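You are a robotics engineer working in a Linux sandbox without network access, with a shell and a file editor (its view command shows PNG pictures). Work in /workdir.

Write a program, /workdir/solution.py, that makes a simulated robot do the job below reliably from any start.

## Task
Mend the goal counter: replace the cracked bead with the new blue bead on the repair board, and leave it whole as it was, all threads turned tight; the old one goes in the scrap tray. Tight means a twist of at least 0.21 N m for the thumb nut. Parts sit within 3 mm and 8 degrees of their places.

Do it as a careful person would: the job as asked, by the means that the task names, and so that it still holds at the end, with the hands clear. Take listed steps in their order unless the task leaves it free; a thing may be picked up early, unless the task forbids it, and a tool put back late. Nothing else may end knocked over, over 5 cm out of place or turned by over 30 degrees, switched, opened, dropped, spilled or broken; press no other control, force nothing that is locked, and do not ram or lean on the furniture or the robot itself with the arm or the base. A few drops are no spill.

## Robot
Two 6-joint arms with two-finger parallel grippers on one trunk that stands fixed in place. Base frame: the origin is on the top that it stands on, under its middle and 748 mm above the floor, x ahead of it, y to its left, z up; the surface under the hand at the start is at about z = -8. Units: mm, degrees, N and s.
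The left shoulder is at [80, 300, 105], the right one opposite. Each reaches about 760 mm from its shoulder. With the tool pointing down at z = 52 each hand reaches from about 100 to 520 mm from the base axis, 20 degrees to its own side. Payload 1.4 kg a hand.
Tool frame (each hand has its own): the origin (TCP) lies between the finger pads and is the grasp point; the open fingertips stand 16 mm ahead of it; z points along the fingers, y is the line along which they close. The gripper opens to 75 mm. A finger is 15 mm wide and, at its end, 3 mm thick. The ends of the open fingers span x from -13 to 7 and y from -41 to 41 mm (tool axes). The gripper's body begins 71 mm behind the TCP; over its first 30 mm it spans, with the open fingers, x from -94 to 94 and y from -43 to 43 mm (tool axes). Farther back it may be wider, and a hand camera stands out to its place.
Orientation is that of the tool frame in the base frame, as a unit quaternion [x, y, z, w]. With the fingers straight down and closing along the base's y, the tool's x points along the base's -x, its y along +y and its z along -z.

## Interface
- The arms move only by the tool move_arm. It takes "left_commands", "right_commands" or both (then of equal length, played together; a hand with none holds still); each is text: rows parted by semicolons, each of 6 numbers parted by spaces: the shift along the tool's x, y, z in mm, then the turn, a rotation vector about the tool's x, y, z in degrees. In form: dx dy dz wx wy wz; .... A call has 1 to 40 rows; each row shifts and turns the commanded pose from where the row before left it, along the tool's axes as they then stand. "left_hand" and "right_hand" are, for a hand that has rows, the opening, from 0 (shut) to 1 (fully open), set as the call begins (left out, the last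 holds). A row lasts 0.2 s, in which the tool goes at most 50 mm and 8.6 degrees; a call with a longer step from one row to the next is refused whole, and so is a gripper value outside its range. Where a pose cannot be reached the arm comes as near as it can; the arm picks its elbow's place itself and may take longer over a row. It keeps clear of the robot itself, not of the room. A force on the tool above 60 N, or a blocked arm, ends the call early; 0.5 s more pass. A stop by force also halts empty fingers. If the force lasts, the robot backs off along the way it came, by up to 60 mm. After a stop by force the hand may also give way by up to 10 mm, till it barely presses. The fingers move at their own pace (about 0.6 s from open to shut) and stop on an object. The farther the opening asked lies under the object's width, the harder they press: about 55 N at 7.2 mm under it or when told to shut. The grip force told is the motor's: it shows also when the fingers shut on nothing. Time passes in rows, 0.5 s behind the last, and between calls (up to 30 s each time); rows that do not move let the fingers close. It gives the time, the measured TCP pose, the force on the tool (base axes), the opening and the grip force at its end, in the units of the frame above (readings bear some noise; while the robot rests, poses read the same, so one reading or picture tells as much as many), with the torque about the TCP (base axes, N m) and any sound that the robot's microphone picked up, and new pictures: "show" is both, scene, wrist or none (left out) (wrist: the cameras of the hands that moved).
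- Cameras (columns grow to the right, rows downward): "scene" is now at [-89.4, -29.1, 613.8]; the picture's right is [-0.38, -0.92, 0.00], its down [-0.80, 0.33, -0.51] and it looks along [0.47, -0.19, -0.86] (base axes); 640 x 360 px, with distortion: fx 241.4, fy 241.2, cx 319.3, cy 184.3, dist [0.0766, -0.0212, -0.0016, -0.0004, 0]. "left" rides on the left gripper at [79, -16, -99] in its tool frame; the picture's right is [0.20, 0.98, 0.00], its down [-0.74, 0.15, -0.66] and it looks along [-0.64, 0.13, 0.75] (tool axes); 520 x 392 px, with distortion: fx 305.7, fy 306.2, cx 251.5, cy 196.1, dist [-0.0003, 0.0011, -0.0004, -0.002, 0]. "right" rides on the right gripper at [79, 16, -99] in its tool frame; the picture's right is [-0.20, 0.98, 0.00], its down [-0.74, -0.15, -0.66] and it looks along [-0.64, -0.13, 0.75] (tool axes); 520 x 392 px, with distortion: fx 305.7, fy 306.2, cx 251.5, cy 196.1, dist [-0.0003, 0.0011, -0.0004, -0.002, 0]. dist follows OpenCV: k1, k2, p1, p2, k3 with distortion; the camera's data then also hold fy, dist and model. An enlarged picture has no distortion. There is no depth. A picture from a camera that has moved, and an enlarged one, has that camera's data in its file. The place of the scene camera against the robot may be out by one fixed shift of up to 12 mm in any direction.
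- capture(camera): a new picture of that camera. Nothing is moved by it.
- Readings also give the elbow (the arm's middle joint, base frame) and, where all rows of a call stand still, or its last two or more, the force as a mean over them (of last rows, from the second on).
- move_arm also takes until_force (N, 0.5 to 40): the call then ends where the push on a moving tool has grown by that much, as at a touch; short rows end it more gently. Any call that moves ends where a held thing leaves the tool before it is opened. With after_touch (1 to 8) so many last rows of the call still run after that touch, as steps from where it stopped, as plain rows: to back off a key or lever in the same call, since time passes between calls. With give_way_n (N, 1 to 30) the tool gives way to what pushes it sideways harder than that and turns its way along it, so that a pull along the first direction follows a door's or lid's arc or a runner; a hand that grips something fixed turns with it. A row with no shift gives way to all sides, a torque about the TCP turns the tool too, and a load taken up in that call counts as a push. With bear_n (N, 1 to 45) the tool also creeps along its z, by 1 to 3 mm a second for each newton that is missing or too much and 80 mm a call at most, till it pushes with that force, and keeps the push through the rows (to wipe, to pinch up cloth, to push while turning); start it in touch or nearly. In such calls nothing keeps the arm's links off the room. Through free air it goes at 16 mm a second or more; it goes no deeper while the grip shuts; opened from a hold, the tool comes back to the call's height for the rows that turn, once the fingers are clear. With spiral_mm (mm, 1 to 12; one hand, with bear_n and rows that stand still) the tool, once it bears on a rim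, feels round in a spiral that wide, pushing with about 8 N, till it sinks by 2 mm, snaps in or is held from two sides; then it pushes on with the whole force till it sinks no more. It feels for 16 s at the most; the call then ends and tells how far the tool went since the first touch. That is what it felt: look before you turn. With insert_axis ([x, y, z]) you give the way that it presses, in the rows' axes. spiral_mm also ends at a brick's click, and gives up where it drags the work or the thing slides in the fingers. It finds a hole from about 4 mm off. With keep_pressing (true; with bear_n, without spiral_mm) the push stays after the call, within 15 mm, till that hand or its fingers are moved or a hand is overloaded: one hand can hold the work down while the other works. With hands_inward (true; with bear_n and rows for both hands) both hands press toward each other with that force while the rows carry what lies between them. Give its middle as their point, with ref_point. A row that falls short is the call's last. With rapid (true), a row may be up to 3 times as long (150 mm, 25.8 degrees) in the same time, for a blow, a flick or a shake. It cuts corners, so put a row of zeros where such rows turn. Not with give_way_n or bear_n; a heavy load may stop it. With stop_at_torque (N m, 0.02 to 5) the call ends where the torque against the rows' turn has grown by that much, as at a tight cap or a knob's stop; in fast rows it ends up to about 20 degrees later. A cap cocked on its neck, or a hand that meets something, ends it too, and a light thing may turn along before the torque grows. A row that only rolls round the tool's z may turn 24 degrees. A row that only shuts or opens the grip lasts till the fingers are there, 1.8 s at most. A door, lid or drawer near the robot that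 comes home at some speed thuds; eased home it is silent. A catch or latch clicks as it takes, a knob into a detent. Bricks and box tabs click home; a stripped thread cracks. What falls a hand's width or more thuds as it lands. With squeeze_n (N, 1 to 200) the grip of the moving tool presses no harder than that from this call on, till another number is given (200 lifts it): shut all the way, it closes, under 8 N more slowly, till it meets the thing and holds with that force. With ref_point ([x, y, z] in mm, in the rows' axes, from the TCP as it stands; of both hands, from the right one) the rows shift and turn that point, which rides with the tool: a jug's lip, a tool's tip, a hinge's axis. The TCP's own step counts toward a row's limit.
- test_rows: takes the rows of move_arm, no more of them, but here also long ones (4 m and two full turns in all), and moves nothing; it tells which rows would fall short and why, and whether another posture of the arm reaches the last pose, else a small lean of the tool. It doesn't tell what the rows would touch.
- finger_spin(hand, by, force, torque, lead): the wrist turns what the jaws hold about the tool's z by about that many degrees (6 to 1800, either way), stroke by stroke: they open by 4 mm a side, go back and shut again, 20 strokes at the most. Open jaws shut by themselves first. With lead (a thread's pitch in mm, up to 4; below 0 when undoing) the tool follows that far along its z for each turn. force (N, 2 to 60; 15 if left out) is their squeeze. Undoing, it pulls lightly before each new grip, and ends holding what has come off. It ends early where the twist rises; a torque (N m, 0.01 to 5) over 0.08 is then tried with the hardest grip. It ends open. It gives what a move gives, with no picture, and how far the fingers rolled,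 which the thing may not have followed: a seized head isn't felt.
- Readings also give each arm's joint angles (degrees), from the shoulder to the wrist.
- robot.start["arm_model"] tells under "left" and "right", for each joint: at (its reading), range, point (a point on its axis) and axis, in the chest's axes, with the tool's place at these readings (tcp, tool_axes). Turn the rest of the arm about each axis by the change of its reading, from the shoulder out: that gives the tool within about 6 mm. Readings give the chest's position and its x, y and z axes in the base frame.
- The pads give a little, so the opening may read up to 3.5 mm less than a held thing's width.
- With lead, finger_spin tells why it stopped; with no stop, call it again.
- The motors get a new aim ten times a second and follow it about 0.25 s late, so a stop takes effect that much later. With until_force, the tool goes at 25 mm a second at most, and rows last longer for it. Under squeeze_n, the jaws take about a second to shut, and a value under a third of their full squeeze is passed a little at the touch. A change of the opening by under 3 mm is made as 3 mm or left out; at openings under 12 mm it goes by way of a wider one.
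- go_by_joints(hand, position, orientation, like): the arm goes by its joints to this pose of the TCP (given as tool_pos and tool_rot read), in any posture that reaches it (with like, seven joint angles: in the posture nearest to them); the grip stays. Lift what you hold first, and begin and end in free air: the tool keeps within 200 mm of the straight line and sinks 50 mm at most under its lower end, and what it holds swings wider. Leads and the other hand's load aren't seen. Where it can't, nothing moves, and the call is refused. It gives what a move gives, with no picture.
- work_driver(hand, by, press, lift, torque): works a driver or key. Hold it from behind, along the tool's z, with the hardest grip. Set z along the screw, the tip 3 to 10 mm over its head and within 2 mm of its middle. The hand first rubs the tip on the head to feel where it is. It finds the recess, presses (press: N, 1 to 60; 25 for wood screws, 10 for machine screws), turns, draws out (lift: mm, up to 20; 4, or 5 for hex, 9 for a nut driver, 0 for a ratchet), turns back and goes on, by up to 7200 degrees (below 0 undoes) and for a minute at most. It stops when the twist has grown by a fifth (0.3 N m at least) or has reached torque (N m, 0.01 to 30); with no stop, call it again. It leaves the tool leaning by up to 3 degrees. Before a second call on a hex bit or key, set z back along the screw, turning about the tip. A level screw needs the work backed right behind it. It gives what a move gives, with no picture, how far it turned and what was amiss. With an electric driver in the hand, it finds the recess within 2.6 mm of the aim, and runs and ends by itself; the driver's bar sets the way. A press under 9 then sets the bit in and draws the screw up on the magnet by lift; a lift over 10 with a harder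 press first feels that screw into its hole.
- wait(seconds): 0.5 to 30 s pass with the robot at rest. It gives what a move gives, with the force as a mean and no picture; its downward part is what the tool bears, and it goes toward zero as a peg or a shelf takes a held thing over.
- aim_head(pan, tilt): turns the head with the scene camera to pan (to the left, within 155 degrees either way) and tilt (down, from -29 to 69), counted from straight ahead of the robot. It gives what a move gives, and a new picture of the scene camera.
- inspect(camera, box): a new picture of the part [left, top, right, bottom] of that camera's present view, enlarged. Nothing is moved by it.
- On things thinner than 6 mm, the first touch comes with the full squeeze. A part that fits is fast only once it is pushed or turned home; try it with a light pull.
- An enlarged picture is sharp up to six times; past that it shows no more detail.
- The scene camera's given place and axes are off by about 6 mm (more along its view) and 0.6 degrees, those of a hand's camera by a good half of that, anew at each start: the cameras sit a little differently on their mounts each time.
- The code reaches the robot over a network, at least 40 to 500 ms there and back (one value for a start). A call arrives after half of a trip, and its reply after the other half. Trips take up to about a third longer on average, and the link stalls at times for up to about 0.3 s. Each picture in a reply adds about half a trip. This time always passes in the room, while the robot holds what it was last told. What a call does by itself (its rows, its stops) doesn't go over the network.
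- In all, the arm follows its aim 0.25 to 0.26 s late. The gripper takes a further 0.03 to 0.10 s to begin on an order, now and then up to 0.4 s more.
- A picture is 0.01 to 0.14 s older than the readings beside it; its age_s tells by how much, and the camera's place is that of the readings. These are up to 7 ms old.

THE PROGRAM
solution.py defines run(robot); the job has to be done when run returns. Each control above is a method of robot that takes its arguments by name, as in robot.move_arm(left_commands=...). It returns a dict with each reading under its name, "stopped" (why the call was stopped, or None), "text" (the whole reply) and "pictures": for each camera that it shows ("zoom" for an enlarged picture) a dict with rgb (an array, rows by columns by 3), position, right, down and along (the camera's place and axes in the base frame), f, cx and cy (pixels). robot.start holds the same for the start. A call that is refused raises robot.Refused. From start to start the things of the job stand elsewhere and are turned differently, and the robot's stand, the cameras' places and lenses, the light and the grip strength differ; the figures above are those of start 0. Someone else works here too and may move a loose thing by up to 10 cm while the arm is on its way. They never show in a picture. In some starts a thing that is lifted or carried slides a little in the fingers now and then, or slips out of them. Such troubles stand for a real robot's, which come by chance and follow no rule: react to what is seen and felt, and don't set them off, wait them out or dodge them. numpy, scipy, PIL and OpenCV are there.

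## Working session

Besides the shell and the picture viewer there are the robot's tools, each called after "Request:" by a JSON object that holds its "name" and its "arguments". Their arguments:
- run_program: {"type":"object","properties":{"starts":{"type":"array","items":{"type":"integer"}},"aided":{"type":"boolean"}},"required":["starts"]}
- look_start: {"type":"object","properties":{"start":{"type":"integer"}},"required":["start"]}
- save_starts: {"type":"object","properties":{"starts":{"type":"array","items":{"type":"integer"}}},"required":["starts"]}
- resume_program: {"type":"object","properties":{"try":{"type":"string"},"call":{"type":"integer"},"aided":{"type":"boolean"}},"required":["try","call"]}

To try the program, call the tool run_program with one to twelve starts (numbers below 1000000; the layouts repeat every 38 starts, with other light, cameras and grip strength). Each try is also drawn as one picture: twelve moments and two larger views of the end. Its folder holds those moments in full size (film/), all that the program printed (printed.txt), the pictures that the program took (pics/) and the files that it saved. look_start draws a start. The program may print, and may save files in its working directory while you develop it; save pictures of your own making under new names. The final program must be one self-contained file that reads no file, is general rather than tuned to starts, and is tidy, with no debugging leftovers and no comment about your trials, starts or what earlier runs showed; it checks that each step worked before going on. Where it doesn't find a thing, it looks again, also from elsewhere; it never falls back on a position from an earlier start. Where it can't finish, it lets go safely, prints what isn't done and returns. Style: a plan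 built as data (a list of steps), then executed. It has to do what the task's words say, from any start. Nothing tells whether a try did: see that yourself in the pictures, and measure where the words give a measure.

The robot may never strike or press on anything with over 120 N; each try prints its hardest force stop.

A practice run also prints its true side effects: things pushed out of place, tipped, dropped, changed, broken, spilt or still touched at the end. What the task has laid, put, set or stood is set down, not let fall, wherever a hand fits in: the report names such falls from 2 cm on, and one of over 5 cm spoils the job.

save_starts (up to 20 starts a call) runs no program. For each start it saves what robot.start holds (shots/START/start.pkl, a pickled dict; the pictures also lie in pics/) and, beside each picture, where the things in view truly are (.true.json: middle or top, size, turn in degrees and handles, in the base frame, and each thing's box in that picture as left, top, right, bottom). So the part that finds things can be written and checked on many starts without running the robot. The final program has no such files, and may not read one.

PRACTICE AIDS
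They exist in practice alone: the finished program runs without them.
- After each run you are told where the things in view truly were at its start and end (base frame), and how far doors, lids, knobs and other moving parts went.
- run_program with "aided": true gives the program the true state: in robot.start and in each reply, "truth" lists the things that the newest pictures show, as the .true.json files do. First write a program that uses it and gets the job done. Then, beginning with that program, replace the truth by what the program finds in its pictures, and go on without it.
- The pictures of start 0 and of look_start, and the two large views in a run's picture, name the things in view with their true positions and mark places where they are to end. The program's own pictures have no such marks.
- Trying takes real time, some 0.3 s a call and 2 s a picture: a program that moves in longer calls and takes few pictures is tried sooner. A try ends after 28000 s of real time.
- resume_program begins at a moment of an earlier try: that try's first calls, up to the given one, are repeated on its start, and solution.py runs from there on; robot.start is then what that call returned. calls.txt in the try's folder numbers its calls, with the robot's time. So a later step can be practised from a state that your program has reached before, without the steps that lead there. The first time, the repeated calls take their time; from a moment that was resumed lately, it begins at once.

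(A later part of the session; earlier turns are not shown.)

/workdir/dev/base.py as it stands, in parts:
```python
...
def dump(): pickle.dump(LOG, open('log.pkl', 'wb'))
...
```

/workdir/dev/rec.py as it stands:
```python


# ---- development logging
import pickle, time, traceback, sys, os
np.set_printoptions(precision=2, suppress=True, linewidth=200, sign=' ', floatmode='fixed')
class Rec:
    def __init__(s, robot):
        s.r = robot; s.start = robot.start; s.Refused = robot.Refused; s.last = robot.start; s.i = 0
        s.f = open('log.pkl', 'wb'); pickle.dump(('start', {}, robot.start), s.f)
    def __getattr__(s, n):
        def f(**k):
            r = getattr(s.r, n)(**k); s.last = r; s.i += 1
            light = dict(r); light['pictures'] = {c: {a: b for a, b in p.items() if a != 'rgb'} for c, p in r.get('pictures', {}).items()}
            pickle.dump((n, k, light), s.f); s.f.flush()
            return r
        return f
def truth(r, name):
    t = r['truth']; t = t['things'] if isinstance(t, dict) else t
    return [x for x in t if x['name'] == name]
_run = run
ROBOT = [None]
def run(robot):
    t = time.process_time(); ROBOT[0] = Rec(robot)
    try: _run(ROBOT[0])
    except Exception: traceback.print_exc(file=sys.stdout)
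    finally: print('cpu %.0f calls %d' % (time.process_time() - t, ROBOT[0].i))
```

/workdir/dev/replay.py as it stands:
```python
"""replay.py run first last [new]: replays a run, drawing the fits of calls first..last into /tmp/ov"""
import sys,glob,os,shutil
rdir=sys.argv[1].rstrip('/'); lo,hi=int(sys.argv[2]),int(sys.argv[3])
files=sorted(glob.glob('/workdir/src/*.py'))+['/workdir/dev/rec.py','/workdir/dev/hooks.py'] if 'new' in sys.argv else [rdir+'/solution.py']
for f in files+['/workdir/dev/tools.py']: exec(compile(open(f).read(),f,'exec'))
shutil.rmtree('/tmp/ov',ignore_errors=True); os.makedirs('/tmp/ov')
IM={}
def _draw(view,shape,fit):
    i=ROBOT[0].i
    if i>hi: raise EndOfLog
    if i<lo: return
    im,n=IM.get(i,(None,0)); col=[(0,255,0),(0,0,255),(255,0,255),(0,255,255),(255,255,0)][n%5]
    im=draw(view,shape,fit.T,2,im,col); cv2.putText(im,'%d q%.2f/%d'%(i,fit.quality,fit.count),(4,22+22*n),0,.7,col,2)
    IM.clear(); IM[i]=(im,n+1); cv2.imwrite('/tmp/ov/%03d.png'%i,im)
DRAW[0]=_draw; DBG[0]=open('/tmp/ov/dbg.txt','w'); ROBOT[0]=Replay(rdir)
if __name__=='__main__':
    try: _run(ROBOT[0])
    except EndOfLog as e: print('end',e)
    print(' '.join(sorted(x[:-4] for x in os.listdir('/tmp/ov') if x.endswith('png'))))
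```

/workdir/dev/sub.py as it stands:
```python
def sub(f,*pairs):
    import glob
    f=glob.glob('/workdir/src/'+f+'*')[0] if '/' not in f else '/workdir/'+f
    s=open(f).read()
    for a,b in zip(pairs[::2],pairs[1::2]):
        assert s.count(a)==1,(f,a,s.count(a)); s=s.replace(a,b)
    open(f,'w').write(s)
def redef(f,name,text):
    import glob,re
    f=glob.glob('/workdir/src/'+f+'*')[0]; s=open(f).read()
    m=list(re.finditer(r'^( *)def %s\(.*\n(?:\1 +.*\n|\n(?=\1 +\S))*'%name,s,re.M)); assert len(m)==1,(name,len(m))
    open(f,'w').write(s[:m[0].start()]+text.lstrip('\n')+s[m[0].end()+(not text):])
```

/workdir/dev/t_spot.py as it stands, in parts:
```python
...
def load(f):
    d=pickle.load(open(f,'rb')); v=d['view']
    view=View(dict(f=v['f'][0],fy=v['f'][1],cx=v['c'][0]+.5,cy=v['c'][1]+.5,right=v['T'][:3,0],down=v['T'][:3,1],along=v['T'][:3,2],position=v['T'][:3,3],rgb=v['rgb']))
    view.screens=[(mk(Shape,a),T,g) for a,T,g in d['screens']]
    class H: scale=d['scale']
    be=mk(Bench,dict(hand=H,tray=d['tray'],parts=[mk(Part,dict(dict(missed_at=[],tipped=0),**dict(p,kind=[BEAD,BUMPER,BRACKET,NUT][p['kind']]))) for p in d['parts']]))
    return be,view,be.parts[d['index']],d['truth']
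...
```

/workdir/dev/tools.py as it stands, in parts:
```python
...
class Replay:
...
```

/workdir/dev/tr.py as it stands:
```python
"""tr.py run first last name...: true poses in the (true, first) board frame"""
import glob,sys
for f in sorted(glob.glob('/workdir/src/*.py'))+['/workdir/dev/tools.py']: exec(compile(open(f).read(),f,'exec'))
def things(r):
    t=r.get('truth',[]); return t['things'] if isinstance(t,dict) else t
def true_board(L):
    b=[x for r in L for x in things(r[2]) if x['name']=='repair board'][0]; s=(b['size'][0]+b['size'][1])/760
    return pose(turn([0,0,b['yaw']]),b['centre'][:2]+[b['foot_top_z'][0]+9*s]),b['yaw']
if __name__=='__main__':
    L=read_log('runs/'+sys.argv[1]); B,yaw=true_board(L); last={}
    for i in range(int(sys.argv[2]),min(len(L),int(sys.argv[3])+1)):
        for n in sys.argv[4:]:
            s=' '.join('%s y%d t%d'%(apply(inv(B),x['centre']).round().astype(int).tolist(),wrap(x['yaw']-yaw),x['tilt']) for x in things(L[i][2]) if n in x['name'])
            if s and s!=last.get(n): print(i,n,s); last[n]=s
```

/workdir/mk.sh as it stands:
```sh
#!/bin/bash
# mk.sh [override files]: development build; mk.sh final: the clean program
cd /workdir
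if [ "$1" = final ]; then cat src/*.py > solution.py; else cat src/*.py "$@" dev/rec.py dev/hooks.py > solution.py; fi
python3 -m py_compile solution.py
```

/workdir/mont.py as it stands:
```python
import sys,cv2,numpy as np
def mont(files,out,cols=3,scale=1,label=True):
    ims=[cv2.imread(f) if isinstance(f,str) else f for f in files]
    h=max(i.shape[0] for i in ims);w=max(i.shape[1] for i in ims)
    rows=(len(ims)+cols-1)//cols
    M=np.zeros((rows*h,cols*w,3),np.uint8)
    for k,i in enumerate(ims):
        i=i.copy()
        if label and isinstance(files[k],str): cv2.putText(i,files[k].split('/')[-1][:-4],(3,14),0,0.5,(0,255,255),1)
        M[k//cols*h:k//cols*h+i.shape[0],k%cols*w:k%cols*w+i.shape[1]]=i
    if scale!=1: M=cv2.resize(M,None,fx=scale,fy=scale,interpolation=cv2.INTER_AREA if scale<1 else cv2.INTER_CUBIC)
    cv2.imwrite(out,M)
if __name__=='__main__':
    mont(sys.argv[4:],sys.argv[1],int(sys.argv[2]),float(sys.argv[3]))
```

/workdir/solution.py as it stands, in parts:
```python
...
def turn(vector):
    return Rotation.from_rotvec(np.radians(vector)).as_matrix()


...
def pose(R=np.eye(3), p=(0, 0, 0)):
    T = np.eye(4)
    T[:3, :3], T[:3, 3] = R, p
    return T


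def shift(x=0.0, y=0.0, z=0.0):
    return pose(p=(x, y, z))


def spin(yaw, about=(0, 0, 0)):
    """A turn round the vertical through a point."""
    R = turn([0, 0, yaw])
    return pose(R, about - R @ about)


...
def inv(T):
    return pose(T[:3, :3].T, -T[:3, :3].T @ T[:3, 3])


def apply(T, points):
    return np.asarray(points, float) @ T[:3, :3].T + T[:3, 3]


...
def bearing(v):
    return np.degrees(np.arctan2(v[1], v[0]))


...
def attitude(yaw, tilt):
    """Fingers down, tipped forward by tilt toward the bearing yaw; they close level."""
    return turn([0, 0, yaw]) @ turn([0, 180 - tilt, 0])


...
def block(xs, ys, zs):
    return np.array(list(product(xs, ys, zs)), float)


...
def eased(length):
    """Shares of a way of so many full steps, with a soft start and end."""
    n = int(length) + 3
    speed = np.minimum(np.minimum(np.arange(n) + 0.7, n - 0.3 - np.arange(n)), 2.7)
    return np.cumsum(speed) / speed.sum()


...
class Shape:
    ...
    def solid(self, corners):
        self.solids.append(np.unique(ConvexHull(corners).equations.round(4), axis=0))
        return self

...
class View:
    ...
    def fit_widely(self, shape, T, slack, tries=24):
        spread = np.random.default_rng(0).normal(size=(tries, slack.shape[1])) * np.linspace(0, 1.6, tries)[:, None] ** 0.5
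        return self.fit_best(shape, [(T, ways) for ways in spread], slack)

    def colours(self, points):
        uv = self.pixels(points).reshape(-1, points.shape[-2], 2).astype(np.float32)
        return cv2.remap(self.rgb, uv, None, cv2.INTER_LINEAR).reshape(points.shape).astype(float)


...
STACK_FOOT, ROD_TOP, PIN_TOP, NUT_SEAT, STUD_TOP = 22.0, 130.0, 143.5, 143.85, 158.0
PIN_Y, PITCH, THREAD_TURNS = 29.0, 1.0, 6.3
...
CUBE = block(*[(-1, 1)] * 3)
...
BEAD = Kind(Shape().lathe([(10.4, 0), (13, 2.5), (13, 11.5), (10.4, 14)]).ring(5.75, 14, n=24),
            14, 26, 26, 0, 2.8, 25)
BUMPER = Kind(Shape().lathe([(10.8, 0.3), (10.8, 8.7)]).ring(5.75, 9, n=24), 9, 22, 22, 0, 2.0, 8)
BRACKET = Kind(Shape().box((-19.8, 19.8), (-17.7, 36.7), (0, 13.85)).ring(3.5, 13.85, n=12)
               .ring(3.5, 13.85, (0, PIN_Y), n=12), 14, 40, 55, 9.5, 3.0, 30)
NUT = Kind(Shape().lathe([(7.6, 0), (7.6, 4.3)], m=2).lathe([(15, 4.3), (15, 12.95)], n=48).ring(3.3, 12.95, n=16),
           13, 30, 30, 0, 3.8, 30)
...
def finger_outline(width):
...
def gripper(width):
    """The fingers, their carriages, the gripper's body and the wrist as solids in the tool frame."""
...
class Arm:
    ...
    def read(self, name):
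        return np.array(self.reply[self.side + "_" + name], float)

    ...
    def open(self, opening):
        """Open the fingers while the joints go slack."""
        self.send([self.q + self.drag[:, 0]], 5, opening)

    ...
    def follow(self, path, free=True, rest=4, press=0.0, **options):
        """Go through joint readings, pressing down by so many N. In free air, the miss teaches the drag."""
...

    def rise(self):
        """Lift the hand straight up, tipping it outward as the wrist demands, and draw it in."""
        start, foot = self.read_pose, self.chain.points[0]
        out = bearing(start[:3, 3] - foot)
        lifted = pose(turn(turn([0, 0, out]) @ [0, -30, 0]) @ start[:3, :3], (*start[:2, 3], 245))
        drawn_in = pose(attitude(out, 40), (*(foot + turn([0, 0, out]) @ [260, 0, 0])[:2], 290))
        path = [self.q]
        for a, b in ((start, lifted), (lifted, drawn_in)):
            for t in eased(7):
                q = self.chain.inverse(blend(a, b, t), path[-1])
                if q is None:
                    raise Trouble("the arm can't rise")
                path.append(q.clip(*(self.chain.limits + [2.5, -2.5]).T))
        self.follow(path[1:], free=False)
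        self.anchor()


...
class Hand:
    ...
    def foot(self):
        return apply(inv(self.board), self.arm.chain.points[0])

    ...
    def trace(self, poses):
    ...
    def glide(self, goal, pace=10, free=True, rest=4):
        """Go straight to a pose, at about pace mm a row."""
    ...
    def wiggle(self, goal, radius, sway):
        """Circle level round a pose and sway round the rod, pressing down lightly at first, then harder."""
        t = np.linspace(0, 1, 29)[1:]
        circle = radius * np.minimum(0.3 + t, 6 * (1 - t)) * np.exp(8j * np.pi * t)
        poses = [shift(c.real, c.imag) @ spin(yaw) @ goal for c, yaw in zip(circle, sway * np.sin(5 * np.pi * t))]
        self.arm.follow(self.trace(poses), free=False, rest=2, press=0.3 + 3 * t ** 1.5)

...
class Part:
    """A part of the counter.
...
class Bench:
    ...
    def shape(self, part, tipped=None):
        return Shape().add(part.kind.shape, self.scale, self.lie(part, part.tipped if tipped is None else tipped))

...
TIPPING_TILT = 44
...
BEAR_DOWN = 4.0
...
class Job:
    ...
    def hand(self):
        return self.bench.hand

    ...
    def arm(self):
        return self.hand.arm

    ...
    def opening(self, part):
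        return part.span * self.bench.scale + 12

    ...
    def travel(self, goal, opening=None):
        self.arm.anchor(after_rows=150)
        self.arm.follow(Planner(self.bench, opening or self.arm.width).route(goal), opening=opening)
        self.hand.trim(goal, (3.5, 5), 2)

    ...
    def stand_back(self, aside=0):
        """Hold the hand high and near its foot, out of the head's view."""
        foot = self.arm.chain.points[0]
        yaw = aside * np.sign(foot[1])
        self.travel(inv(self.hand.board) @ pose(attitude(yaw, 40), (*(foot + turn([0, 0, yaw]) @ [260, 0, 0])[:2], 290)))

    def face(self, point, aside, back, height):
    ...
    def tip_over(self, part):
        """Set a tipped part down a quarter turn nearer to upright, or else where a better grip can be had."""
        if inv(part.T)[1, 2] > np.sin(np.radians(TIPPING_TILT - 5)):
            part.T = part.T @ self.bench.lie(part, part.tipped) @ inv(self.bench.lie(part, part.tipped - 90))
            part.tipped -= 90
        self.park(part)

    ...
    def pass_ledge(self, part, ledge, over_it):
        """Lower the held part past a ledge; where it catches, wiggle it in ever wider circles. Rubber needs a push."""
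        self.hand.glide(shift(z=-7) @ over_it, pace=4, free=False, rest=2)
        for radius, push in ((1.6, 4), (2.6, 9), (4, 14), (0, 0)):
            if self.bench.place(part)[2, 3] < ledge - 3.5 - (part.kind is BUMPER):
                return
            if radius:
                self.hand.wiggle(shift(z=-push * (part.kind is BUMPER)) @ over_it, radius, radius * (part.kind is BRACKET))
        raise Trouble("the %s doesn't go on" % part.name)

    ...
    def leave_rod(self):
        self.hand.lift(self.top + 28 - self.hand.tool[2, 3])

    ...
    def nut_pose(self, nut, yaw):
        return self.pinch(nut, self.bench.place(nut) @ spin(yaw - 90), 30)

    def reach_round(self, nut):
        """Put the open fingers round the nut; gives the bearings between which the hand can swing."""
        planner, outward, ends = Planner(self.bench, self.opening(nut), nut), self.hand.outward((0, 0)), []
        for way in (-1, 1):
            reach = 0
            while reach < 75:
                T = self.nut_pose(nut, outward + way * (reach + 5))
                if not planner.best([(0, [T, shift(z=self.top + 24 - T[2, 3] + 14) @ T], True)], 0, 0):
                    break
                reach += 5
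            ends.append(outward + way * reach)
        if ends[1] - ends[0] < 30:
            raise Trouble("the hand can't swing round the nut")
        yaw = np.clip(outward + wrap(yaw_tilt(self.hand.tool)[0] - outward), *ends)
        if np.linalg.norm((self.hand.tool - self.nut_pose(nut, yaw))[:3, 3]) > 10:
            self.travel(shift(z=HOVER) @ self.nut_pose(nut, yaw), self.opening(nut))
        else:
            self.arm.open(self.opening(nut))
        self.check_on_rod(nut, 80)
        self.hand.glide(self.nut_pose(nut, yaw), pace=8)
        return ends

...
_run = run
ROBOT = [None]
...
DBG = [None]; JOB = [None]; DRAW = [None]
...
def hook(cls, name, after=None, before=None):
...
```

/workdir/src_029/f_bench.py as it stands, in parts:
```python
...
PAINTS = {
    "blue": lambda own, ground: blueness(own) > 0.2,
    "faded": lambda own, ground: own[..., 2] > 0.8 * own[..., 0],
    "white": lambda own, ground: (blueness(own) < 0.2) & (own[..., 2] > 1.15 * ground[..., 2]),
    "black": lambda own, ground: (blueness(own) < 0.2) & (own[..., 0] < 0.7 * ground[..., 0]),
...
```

```bash
cd /workdir && python3 dev/replay.py runs/029_start541 276 280 | tail -1; python3 mont.py /tmp/m.png 2 0.7 /tmp/ov/276.png /tmp/ov/280.png
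```

```text
276 280
```

View /tmp/m.png

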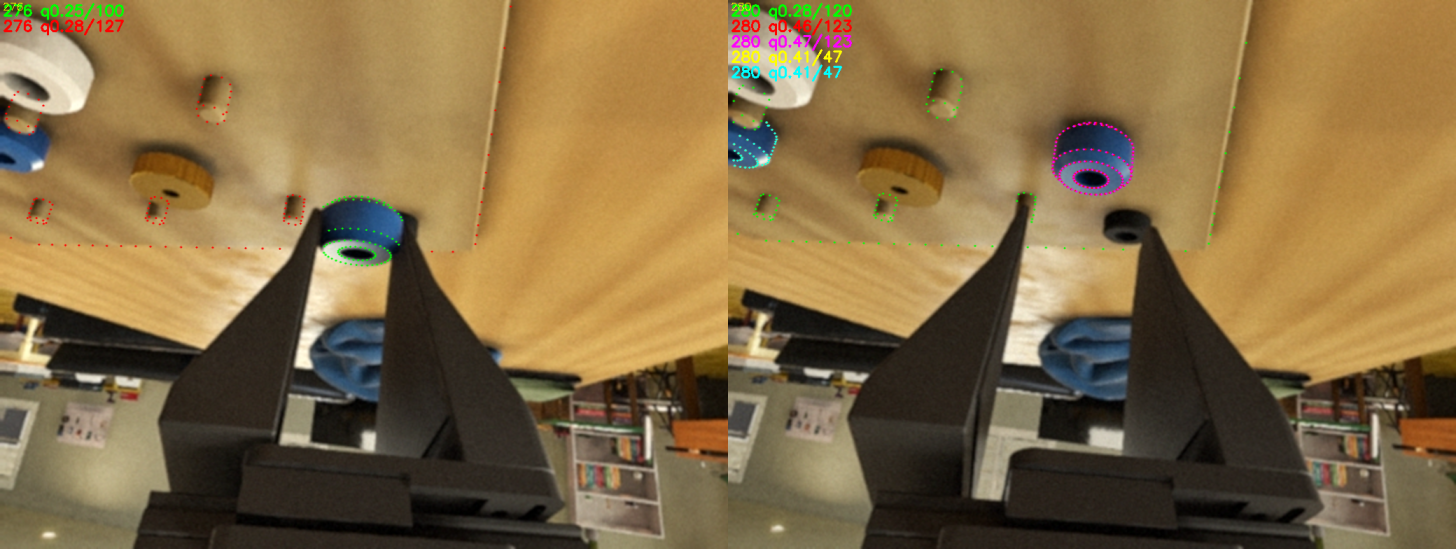

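```bash
cd /workdir && cat > dev/paint.py <<'EOF'
import sys,glob,pickle
rdir=sys.argv[1]
for f in [rdir+'/solution.py','/workdir/dev/tools.py']: exec(compile(open(f).read(),f,'exec'))
DBG[0]=open('/dev/null','w'); ROBOT[0]=Replay(rdir); OUT=[]
def post(s,p,r,view,part,T):
    if sys._getframe(2).f_code.co_name!='see_lying': return
    kind, angles = part.kind, np.arange(16) * np.pi / 8
    oval = np.c_[kind.width / 2 * np.cos(angles), kind.length / 2 * np.sin(angles), 0 * angles]
    OUT.append((rdir,ROBOT[0].i,part.paint,r,*(view.colours(apply(T, s.scale * (size * oval + [0, kind.middle, share * kind.height]))) for size, share in ((0.75, 0.85), (0.75, 0.4), (2.0, 0)))))
hook(Bench,'painted',post)
import io,contextlib
with contextlib.redirect_stdout(io.StringIO()):
    try: _run(ROBOT[0])
    except EndOfLog: pass
pickle.dump(OUT,open('/tmp/paint_%s.pkl'%rdir.split('/')[-1],'wb'))
EOF
time (ls -d runs/029_* runs/026_* | grep -v 503 | xargs -P2 -n1 python3 dev/paint.py 2>&1 | tail -3); python3 - <<'EOF'
import pickle,glob,numpy as np
np.set_printoptions(precision=2,suppress=True)
O=[o for f in glob.glob('/tmp/paint_*.pkl') for o in pickle.load(open(f,'rb'))]
bl=lambda c:(c[...,2]-np.maximum(c[...,0],c[...,1]))/(c[...,2]+30)
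for p in ('blue','faded','white','black','brass'):
    S=[o for o in O if o[2]==p]; P=[0,3,10,50,90,100]
    print(p,len(S),'share',np.percentile([o[3] for o in S],P),'blue top',np.percentile([np.median(bl(o[4])) for o in S],P),'low',np.percentile([np.median(bl(o[5])) for o in S],P))
print([(o[0][5:],o[1],o[2],round(float(o[3]),2)) for o in O if o[3]<0.7])
EOF
```

```text
blue 75 share [0.31 0.5  0.84 1.   1.   1.  ] blue top [0.12 0.16 0.23 0.3  0.38 0.43] low [0.19 0.2  0.24 0.34 0.4  0.46]
faded 23 share [1. 1. 1. 1. 1. 1.] blue top [-0.03 -0.02 -0.02  0.05  0.12  0.15] low [-0.01 -0.01 -0.    0.06  0.13  0.16]
white 46 share [1. 1. 1. 1. 1. 1.] blue top [-0.25 -0.22 -0.18 -0.08 -0.03  0.  ] low [-0.26 -0.24 -0.2  -0.09 -0.04  0.01]
black 99 share [0.69 1.   1.   1.   1.   1.  ] blue top [-0.32 -0.26 -0.23 -0.11 -0.02  0.02] low [-0.29 -0.27 -0.21 -0.1  -0.02  0.01]
brass 49 share [1. 1. 1. 1. 1. 1.] blue top [-2.7  -2.47 -2.3  -1.72 -1.23 -0.94] low [-3.16 -3.03 -2.69 -1.91 -1.53 -1.19]
[('029_start548', 305, 'blue', 0.56), ('029_start548', 331, 'blue', 0.62), ('026_start16', 395, 'black', 0.69), ('029_start541', 280, 'blue', 0.31), ('029_start541', 348, 'blue', 0.5), ('029_start541', 359, 'blue', 0.38), ('029_start541', 411, 'blue', 0.5)]
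real	7m41.976s
user	15m1.486s
sys	0m8.713s
```

```bash
cd /workdir && sed -i 's/blueness(own) > 0.2/blueness(own) > 0.14/; s/blueness(own) < 0.2/blueness(own) < 0.14/' src/f_bench.py && grep -n '!!\|heard\|spot .*True' runs/029_start{546,552,548,562}/dbg.txt | cut -c10-140; n=$(grep '!!' runs/029_start548/dbg.txt | head -1 | tr -d '[' | cut -d' ' -f1); ./dbg.sh 029_start548 $((n-16)) $((n+22)) 'travel|locate' | cut -c1-150; python3 dev/tr.py 029_start548 $((n-8)) $((n+14)) 'bumper' 'counter frame' | cut -c1-100
```

```text
start546/dbg.txt:22:[33 38]   spot new bead True tip0 [-107.24 -129.15   -0.13   -0.02   -0.02    0.00]
start546/dbg.txt:216:[237 511]   spot blue bead True tip0 [-83.88 -40.75  -0.08   0.02   0.00   0.00]
start546/dbg.txt:217:[237 511] !! see_lying the blue bead is not where it was
start552/dbg.txt:42:[57 74]   spot new bead True tip0 [-176.00 -123.24    0.12   -0.03   -0.01    0.00]
start552/dbg.txt:216:[306 610]   spot new bead True tip0 [-154.56  -59.38    0.16   -0.02   -0.00   -0.00]
start552/dbg.txt:217:[306 610] !! see_lying the new bead is not where it was
start548/dbg.txt:22:[33 45]   spot new bead True tip0 [ -96.01 -130.14   -0.12    0.01    0.02    0.00]
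start548/dbg.txt:318:[410 733] !! thread_on the bumper doesn't go on
start562/dbg.txt:22:[35 36]   spot new bead True tip0 [-132.45   16.61   -0.06   -0.03   -0.00    0.00]
start562/dbg.txt:100:[187 362] !! travel it slipped out of the fingers
start562/dbg.txt:107:[194 370]   spot end bracket True tip0 [125.01  74.07  -0.02   0.03  -0.02 -34.42]
start562/dbg.txt:243:[334 578] !! glide it slipped out of the fingers
start562/dbg.txt:262:[353 592]   spot blue bead True tip0 [-183.45  111.86   -0.07   -0.02   -0.01    0.00]
395 lying bumper tip0 q0.29/89 [-83.2 29.6 -0.8 -0.1 0 -5] d [-0.1 0.7 -0.5]
396 glide [-83.5 24.9 16.6] y85 t32 miss [-0.1 -0.3 0.6] F [-0.4 -0.1 2.6] w 35.00
397 grip 8 w 20.10 f 4.50
398 glide [-83.5 25.1 47.6] y85 t32 miss [0.5 -1.1 -2] F [-0.2 0.5 -0.9] w 20.10
403 held bumper q0.30/61 d [-0.1 0.8 0.7 -0.5 0 0] at [-0.2 1.9 183.3 -0.9 0.1 0.1]
404 glide [0.2 -5.5 188.5] y90 t33 miss [0.2 -0.7 -1] F [0.9 1.3 1.3] w 20.10
405 held bumper q0.32/59 d [0 0.1 0 0 0 0] at [0.2 -0.7 169.8 -0.2 -0.1 0.1]
406 glide [0.2 -5.6 175.6] y90 t33 miss [0 0.1 -0.4] F [1.8 0.1 1.1] w 21.50
407 glide [0.2 -5.6 146.3] y90 t33 miss [0.3 -0.1 5.3] F [-0.5 -0.8 4.5] w 21.70
408 wiggle 1.60 miss [1.2 1.4 1.9] F [-1.4 -1.6 3.5]
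409 wiggle 2.60 miss [1.4 3.7 6.7] F [-2.5 -1.6 5.8]
410 wiggle 4 miss [1.4 4.1 11.1] F [-2.6 -1 7.7]
410 !! thread_on the bumper doesn't go on
410 == regroup
411 glide [1.6 -1.5 160.4] y90 t35 miss [-0.3 -0.4 -2.1] F [-2.1 -0.1 -1.6] w 21.70
412 held bumper q0.38/47 d [0.3 -0.5 0.3 -1.2 0 0] at [1.6 3.7 141.1 0.6 -0.5 -0.1]
412 frame lift -0.70 of 7.89 q0.40/317
413 glide [1.6 -1.5 204.3] y90 t35 miss [0.5 -0.2 -1.8] F [-2.2 -0.7 -0.9] w 21.70
413 == thread_on bumper
418 held bumper q0.40/60 d [0 -0.3 0.2 -0.8 0 0] at [-1.7 -0.6 184.2 -0.8 0.1 0.2]
419 glide [-0.1 -5.5 187.9] y90 t35 miss [-0.3 0.5 0.2] F [0.8 0.3 0.7] w 21.70
420 held bumper q0.40/60 d [0 0 0 -0.5 0 0] at [-0.2 0.4 171 -0.7 -0.1 0.2]
421 trim n1 [0.8 -0.1 -0.6]
422 glide [-0.2 -5.6 174.8] y90 t35 miss [0.2 0.3 0.1] F [2 0.3 1.7] w 21.70
423 glide [-0.2 -5.6 145.6] y90 t35 miss [0.4 0.3 5.7] F [-0.3 0.1 4.2] w 21.70
424 wiggle 1.60 miss [0.6 0.5 2.1] F [-3.1 -2.1 3.8]
425 wiggle 2.60 miss [0.3 0.3 -4.5] F [-0.9 0.1 -0.4]
426 glide [-0.2 -5.6 121.9] y90 t35 miss [0.6 0.9 -0.1] F [1.5 -0.3 1.3] w 21.70
428 on rod bumper q0.34/76 rise 0.00 -> -0.09 [0 0 0 0]
429 glide [-0.2 -4 192.9] y90 t35 miss [-0.4 -1.4 -1.7] F [-1.3 0.2 -1.7] w 34.80
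430 grip 8 w 0.00 f 2.10
430 == thread_on end bracket
430 == pick_up end bracket
402 bumper [1, 0, 28] y4 t0 [1, -1, 189] y14 t0
402 counter frame [0, 8, 82] y0 t0
404 bumper [1, 0, 28] y4 t0 [1, -4, 175] y14 t0
406 bumper [1, 0, 28] y4 t0 [1, -3, 163] y14 t1
407 bumper [1, 0, 28] y4 t0 [1, -2, 140] y14 t2
408 bumper [1, 1, 28] y4 t0 [3, -1, 140] y13 t2
408 counter frame [1, 9, 82] y0 t0
409 bumper [1, 1, 28] y4 t0 [3, 1, 140] y13 t2
410 bumper [1, 1, 28] y4 t0 [3, 3, 140] y13 t0
411 bumper [1, 1, 28] y4 t0 [2, 1, 147] y13 t0
413 bumper [1, 1, 28] y4 t0 [4, 1, 191] y13 t1
417 bumper [1, 1, 28] y4 t0 [-1, -3, 189] y14 t1
419 bumper [1, 1, 28] y4 t0 [0, -1, 176] y14 t1
421 bumper [1, 1, 28] y4 t0 [1, -2, 173] y13 t1
422 bumper [1, 1, 28] y4 t0 [1, -1, 163] y13 t1
423 bumper [1, 1, 28] y4 t0 [1, -1, 140] y13 t2
424 bumper [1, 1, 28] y4 t0 [1, -1, 140] y13 t1
```

```bash
cd /workdir && python3 -c "
exec(open('dev/sub.py').read())
sub('f','\"rod\", 0.0, None','\"rod\", 0.0, np.eye(4)')"; ./mk.sh final; python3 -m pyflakes solution.py 2>&1 | head; awk 'length>120{print FNR": "length}' solution.py | tr '\n' ' '; python3 - <<'EOF'
import ast,re,collections
s=open('/workdir/solution.py').read(); t=ast.parse(s)
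names=[n.name for n in ast.walk(t) if isinstance(n,(ast.FunctionDef,ast.ClassDef))]+[n.id for n in ast.walk(t) if isinstance(n,ast.Name) and isinstance(n.ctx,ast.Store)]+[n.attr for n in ast.walk(t) if isinstance(n,ast.Attribute) and isinstance(n.ctx,ast.Store)]
print('\nonce:',[n for n in set(names) if len(re.findall(r'\b%s\b'%n,s))==1])
for f in ast.walk(t):
    if isinstance(f,ast.FunctionDef):
        st={n.id for n in ast.walk(f) if isinstance(n,ast.Name) and isinstance(n.ctx,ast.Store)}|{a.arg for a in f.args.args}; ld={n.id for n in ast.walk(f) if isinstance(n,ast.Name) and isinstance(n.ctx,ast.Load)}
        if st-ld-{'_','self'}: print(f.name,st-ld-{'_','self'})
EOF
grep -n '#' solution.py | grep -v '# -----' | cut -c1-150; awk 'length>120{print FNR": "$0}' solution.py
```

```text
python3.13: No module named pyflakes
321: 123 398: 124 599: 130 649: 122 776: 127 966: 123 1021: 127 1108: 121 1191: 121 1421: 122 1445: 132 1455: 123 1528: 123 1552: 121 
once: []
345:# Sizes are nominal: all but the tray's and the gripper's are multiplied by the scale that is seen.
354:# A part's origin is the foot of its bore. It is pinched at y = middle, with the fingers' corner pinch high.
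636:    # seeing
688:    # moving
759:# Whether a colour may be that paint, beside the colour of the ground round it.
840:    # the head's camera
894:    # the hand's camera
987:    # looking for things
1126:# Bearing down on the nut (N) keeps the light board from turning along with it.
1128:# Readings of twist hold the wrist's friction, so these lie well over the 0.21 N m that the nut needs.
1177:    # getting to know the bench
1256:    # loose parts
1398:    # parts on the rod
1498:    # the thumb nut
1614:    # after a trouble, and at the end
321:         spread = np.random.default_rng(0).normal(size=(tries, slack.shape[1])) * np.linspace(0, 1.6, tries)[:, None] ** 0.5
398:     return gripper(width).solid(lens + 22 * CUBE).solid(np.vstack([lens + 12 * CUBE, block((0,), (-15, 15), (-100, -150))]))
599:     FIRST_DOUBT = np.diag(np.r_[13, 13, 9, 0.5, 0.5, 2.5, 1.5, 1, 1, 3, 2, 2, PASSING_ERROR, 1, 1, 1.5, 0.3, 0.3, 0.3, 0.03] ** 2)
649:         fit = view.fit_widely(finger_outline(self.arm.width), inv(self.arm.told_mount), np.diag([3, 3, 3, 0.2, 0.2, 0.2]))
776:         self.nut, self.new_bead, self.cracked = Part("thumb nut", NUT, "brass", NUT_SEAT), Part("new bead", BEAD, "blue"), None
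966:             others.append((0, turning, [first.T @ spin(180, (0, self.scale * y, 0)) for y in (BRACKET.middle, PIN_Y / 2)]))
1021:             guesses = [(inv(view.T) @ pose(turn([0, 0, yaw]), spot) @ shift(y=-part.kind.middle), np.zeros(6)) for yaw in yaws]
1108:             way = np.cumsum([0] + [max(np.linalg.norm(gap[:3]) / 36, np.linalg.norm(gap[3:]) / 7, 0.01) for gap in gaps])
1191:         self.travel(inv(self.hand.board) @ pose(attitude(yaw, 40), (*(foot + turn([0, 0, yaw]) @ [260, 0, 0])[:2], 290)))
1421:             options.append((abs(aside) / 16 + tilt / 5, [shift(z=z) @ T for z in (0, over / 2, over + 8)], (aside, tilt)))
1445:             options.append((abs(aside) / 16 + short / 2, [shift(z=z) @ spin(aside) @ inv(part.T) for z in heights], (aside, short)))
1455:                 self.hand.wiggle(shift(z=-push * (part.kind is BUMPER)) @ over_it, radius, radius * (part.kind is BRACKET))
1528:         poses = [shift(z=t * climb) @ self.nut_pose(nut, start + t * (end - start)) for t in eased(abs(end - start) / 7.8)]
1552:         self.arm.follow(self.hand.trace([spin(angle) @ self.hand.tool for angle in angles]), free=False, press=BEAR_DOWN)
```

```bash
cd /workdir && cat > /tmp/e.py <<'EOF'
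exec(open('dev/sub.py').read())
sub('b','''        spread = np.random.default_rng(0).normal(size=(tries, slack.shape[1])) * np.linspace(0, 1.6, tries)[:, None] ** 0.5
''','''        spread = np.random.default_rng(0).normal(size=(tries, slack.shape[1]))
        spread *= np.linspace(0, 1.6, tries)[:, None] ** 0.5
''')
sub('c','''    return gripper(width).solid(lens + 22 * CUBE).solid(np.vstack([lens + 12 * CUBE, block((0,), (-15, 15), (-100, -150))]))
''','''    stalk = np.vstack([lens + 12 * CUBE, block((0,), (-15, 15), (-100, -150))])
    return gripper(width).solid(lens + 22 * CUBE).solid(stalk)
''')
sub('d','''    def rise(self):
''','''    def drawn_in(self, yaw):
        """The hand's pose high and near the arm's foot, toward that bearing."""
        return pose(attitude(yaw, 40), (*(self.chain.points[0] + turn([0, 0, yaw]) @ [260, 0, 0])[:2], 290))

    def rise(self):
''','''        start, foot = self.read_pose, self.chain.points[0]
        out = bearing(start[:3, 3] - foot)
''','''        start = self.read_pose
        out = bearing(start[:3, 3] - self.chain.points[0])
''','''        drawn_in = pose(attitude(out, 40), (*(foot + turn([0, 0, out]) @ [260, 0, 0])[:2], 290))
''','','(lifted, drawn_in))','(lifted, self.drawn_in(out)))')
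sub('e','''np.r_[13, 13, 9, 0.5, 0.5, 2.5, 1.5, 1, 1, 3, 2, 2, PASSING_ERROR, 1, 1, 1.5, 0.3, 0.3, 0.3, 0.03] ** 2)''',
'''np.r_[(13, 13, 9, 0.5, 0.5, 2.5), (1.5, 1, 1, 3, 2, 2), PASSING_ERROR,
                                (1, 1, 1.5, 0.3, 0.3, 0.3), 0.03] ** 2)''',
'''        fit = view.fit_widely(finger_outline(self.arm.width), inv(self.arm.told_mount), np.diag([3, 3, 3, 0.2, 0.2, 0.2]))
''','''        slack = np.diag([3, 3, 3, 0.2, 0.2, 0.2])
        fit = view.fit_widely(finger_outline(self.arm.width), inv(self.arm.told_mount), slack)
''')
sub('f','''        self.nut, self.new_bead, self.cracked = Part("thumb nut", NUT, "brass", NUT_SEAT), Part("new bead", BEAD, "blue"), None
''','''        self.nut = Part("thumb nut", NUT, "brass", NUT_SEAT)
        self.new_bead, self.cracked = Part("new bead", BEAD, "blue"), None
''','''            others.append((0, turning, [first.T @ spin(180, (0, self.scale * y, 0)) for y in (BRACKET.middle, PIN_Y / 2)]))
''','''            pivots = [(0, self.scale * y, 0) for y in (BRACKET.middle, PIN_Y / 2)]
            others.append((0, turning, [first.T @ spin(180, pivot) for pivot in pivots]))
''','''            guesses = [(inv(view.T) @ pose(turn([0, 0, yaw]), spot) @ shift(y=-part.kind.middle), np.zeros(6)) for yaw in yaws]
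''','''            guesses = [(inv(view.T) @ pose(turn([0, 0, yaw]), spot) @ shift(y=-part.kind.middle), np.zeros(6))
                       for yaw in yaws]
''')
sub('g','''            way = np.cumsum([0] + [max(np.linalg.norm(gap[:3]) / 36, np.linalg.norm(gap[3:]) / 7, 0.01) for gap in gaps])
''','''            lengths = [max(np.linalg.norm(gap[:3]) / 36, np.linalg.norm(gap[3:]) / 7, 0.01) for gap in gaps]
            way = np.cumsum([0, *lengths])
''')
sub('h','''        foot = self.arm.chain.points[0]
        yaw = aside * np.sign(foot[1])
        self.travel(inv(self.hand.board) @ pose(attitude(yaw, 40), (*(foot + turn([0, 0, yaw]) @ [260, 0, 0])[:2], 290)))
''','''        self.travel(inv(self.hand.board) @ self.arm.drawn_in(aside if self.arm.side == "left" else -aside))
''','''            options.append((abs(aside) / 16 + tilt / 5, [shift(z=z) @ T for z in (0, over / 2, over + 8)], (aside, tilt)))
''','''            poses = [shift(z=z) @ T for z in (0, over / 2, over + 8)]
            options.append((abs(aside) / 16 + tilt / 5, poses, (aside, tilt)))
''','''            options.append((abs(aside) / 16 + short / 2, [shift(z=z) @ spin(aside) @ inv(part.T) for z in heights], (aside, short)))
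''','''            poses = [shift(z=z) @ spin(aside) @ inv(part.T) for z in heights]
            options.append((abs(aside) / 16 + short / 2, poses, (aside, short)))
''','''                self.hand.wiggle(shift(z=-push * (part.kind is BUMPER)) @ over_it, radius, radius * (part.kind is BRACKET))
''','''                self.hand.wiggle(shift(z=-push * rubber) @ over_it, radius, radius * (part.kind is BRACKET))
''','''< ledge - 3.5 - (part.kind is BUMPER):''','< ledge - 3.5 - rubber:',
'''        self.hand.glide(shift(z=-7) @ over_it,''','''        rubber = part.kind is BUMPER
        self.hand.glide(shift(z=-7) @ over_it,''',
'''        poses = [shift(z=t * climb) @ self.nut_pose(nut, start + t * (end - start)) for t in eased(abs(end - start) / 7.8)]
''','''        poses = [shift(z=t * climb) @ self.nut_pose(nut, start + t * (end - start))
                 for t in eased(abs(end - start) / 7.8)]
''','''        self.arm.follow(self.hand.trace([spin(angle) @ self.hand.tool for angle in angles]), free=False, press=BEAR_DOWN)
''','''        poses = [spin(angle) @ self.hand.tool for angle in angles]
        self.arm.follow(self.hand.trace(poses), free=False, press=BEAR_DOWN)
''','''                    self.arm.open(self.opening(nut))
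                    return self.leave_rod()
''','''                    print("The thumb nut is tight: its twist read up to %.2f N m." % max(twists))
                    self.arm.open(self.opening(nut))
                    return self.leave_rod()
''','''        if inv(part.T)[1, 2] > np.sin(np.radians(TIPPING_TILT - 5)):
''','''        print("The %s lies tipped by %d degrees." % (part.name, part.tipped))
        if inv(part.T)[1, 2] > np.sin(np.radians(TIPPING_TILT - 5)):
''')
EOF
python3 /tmp/e.py && ./mk.sh final && awk 'length>120' solution.py; grep -n "class Replay" -A22 dev/tools.py; (python3 dev/replay.py runs/029_start562 9000 9000 new | tail -4)
```

```text
26:class Replay:
27-    class Refused(Exception): pass
28-    def __init__(s,run):
29-        s.L=[x for x in read_log(run) if x[0]!='mark']; s.i=0; s.run=run; s.start=s.last=s.L[0][2]
30-    def __getattr__(s,n):
31-        def f(**k):
32-            s.i+=1
33-            if s.i>=len(s.L) or s.L[s.i][0]!=n: raise EndOfLog('%d %s'%(s.i,n))
34-            s.last=with_pictures(s.run,s.i,s.L[s.i][2]); return s.last
35-        return f
36-def rectify(v,z,lim=(-260,260,-180,180),k=2):
37-    x,y=np.meshgrid(np.arange(lim[0],lim[1],1/k),np.arange(lim[3],lim[2],-1/k))
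38-    uv=v.pixels(apply(inv(v.T),np.dstack([x,y,0*x+z]))).astype(np.float32)
39-    return cv2.remap(v.rgb[...,::-1].copy(),uv,None,cv2.INTER_CUBIC)
Trying to put on the blue bead: it slipped out of the fingers.
The thumb nut is tight: its twist read up to 0.47 N m.
The counter is mended.
```

```bash
cd /workdir && ./mk.sh final && cp solution.py final_a.py && grep -c "truth\|pickle\|open('" solution.py; python3 -c "
import random; r=random.SystemRandom(); s=[r.randrange(1000,1000000) for _ in range(12)]; print(s,[x%38 for x in s])"
```

```text
0
[265175, 42564, 456470, 543821, 813276, 159484, 917279, 566861, 234516, 594492, 894296, 958688] [11, 4, 14, 3, 0, 36, 35, 15, 18, 20, 4, 24]
```

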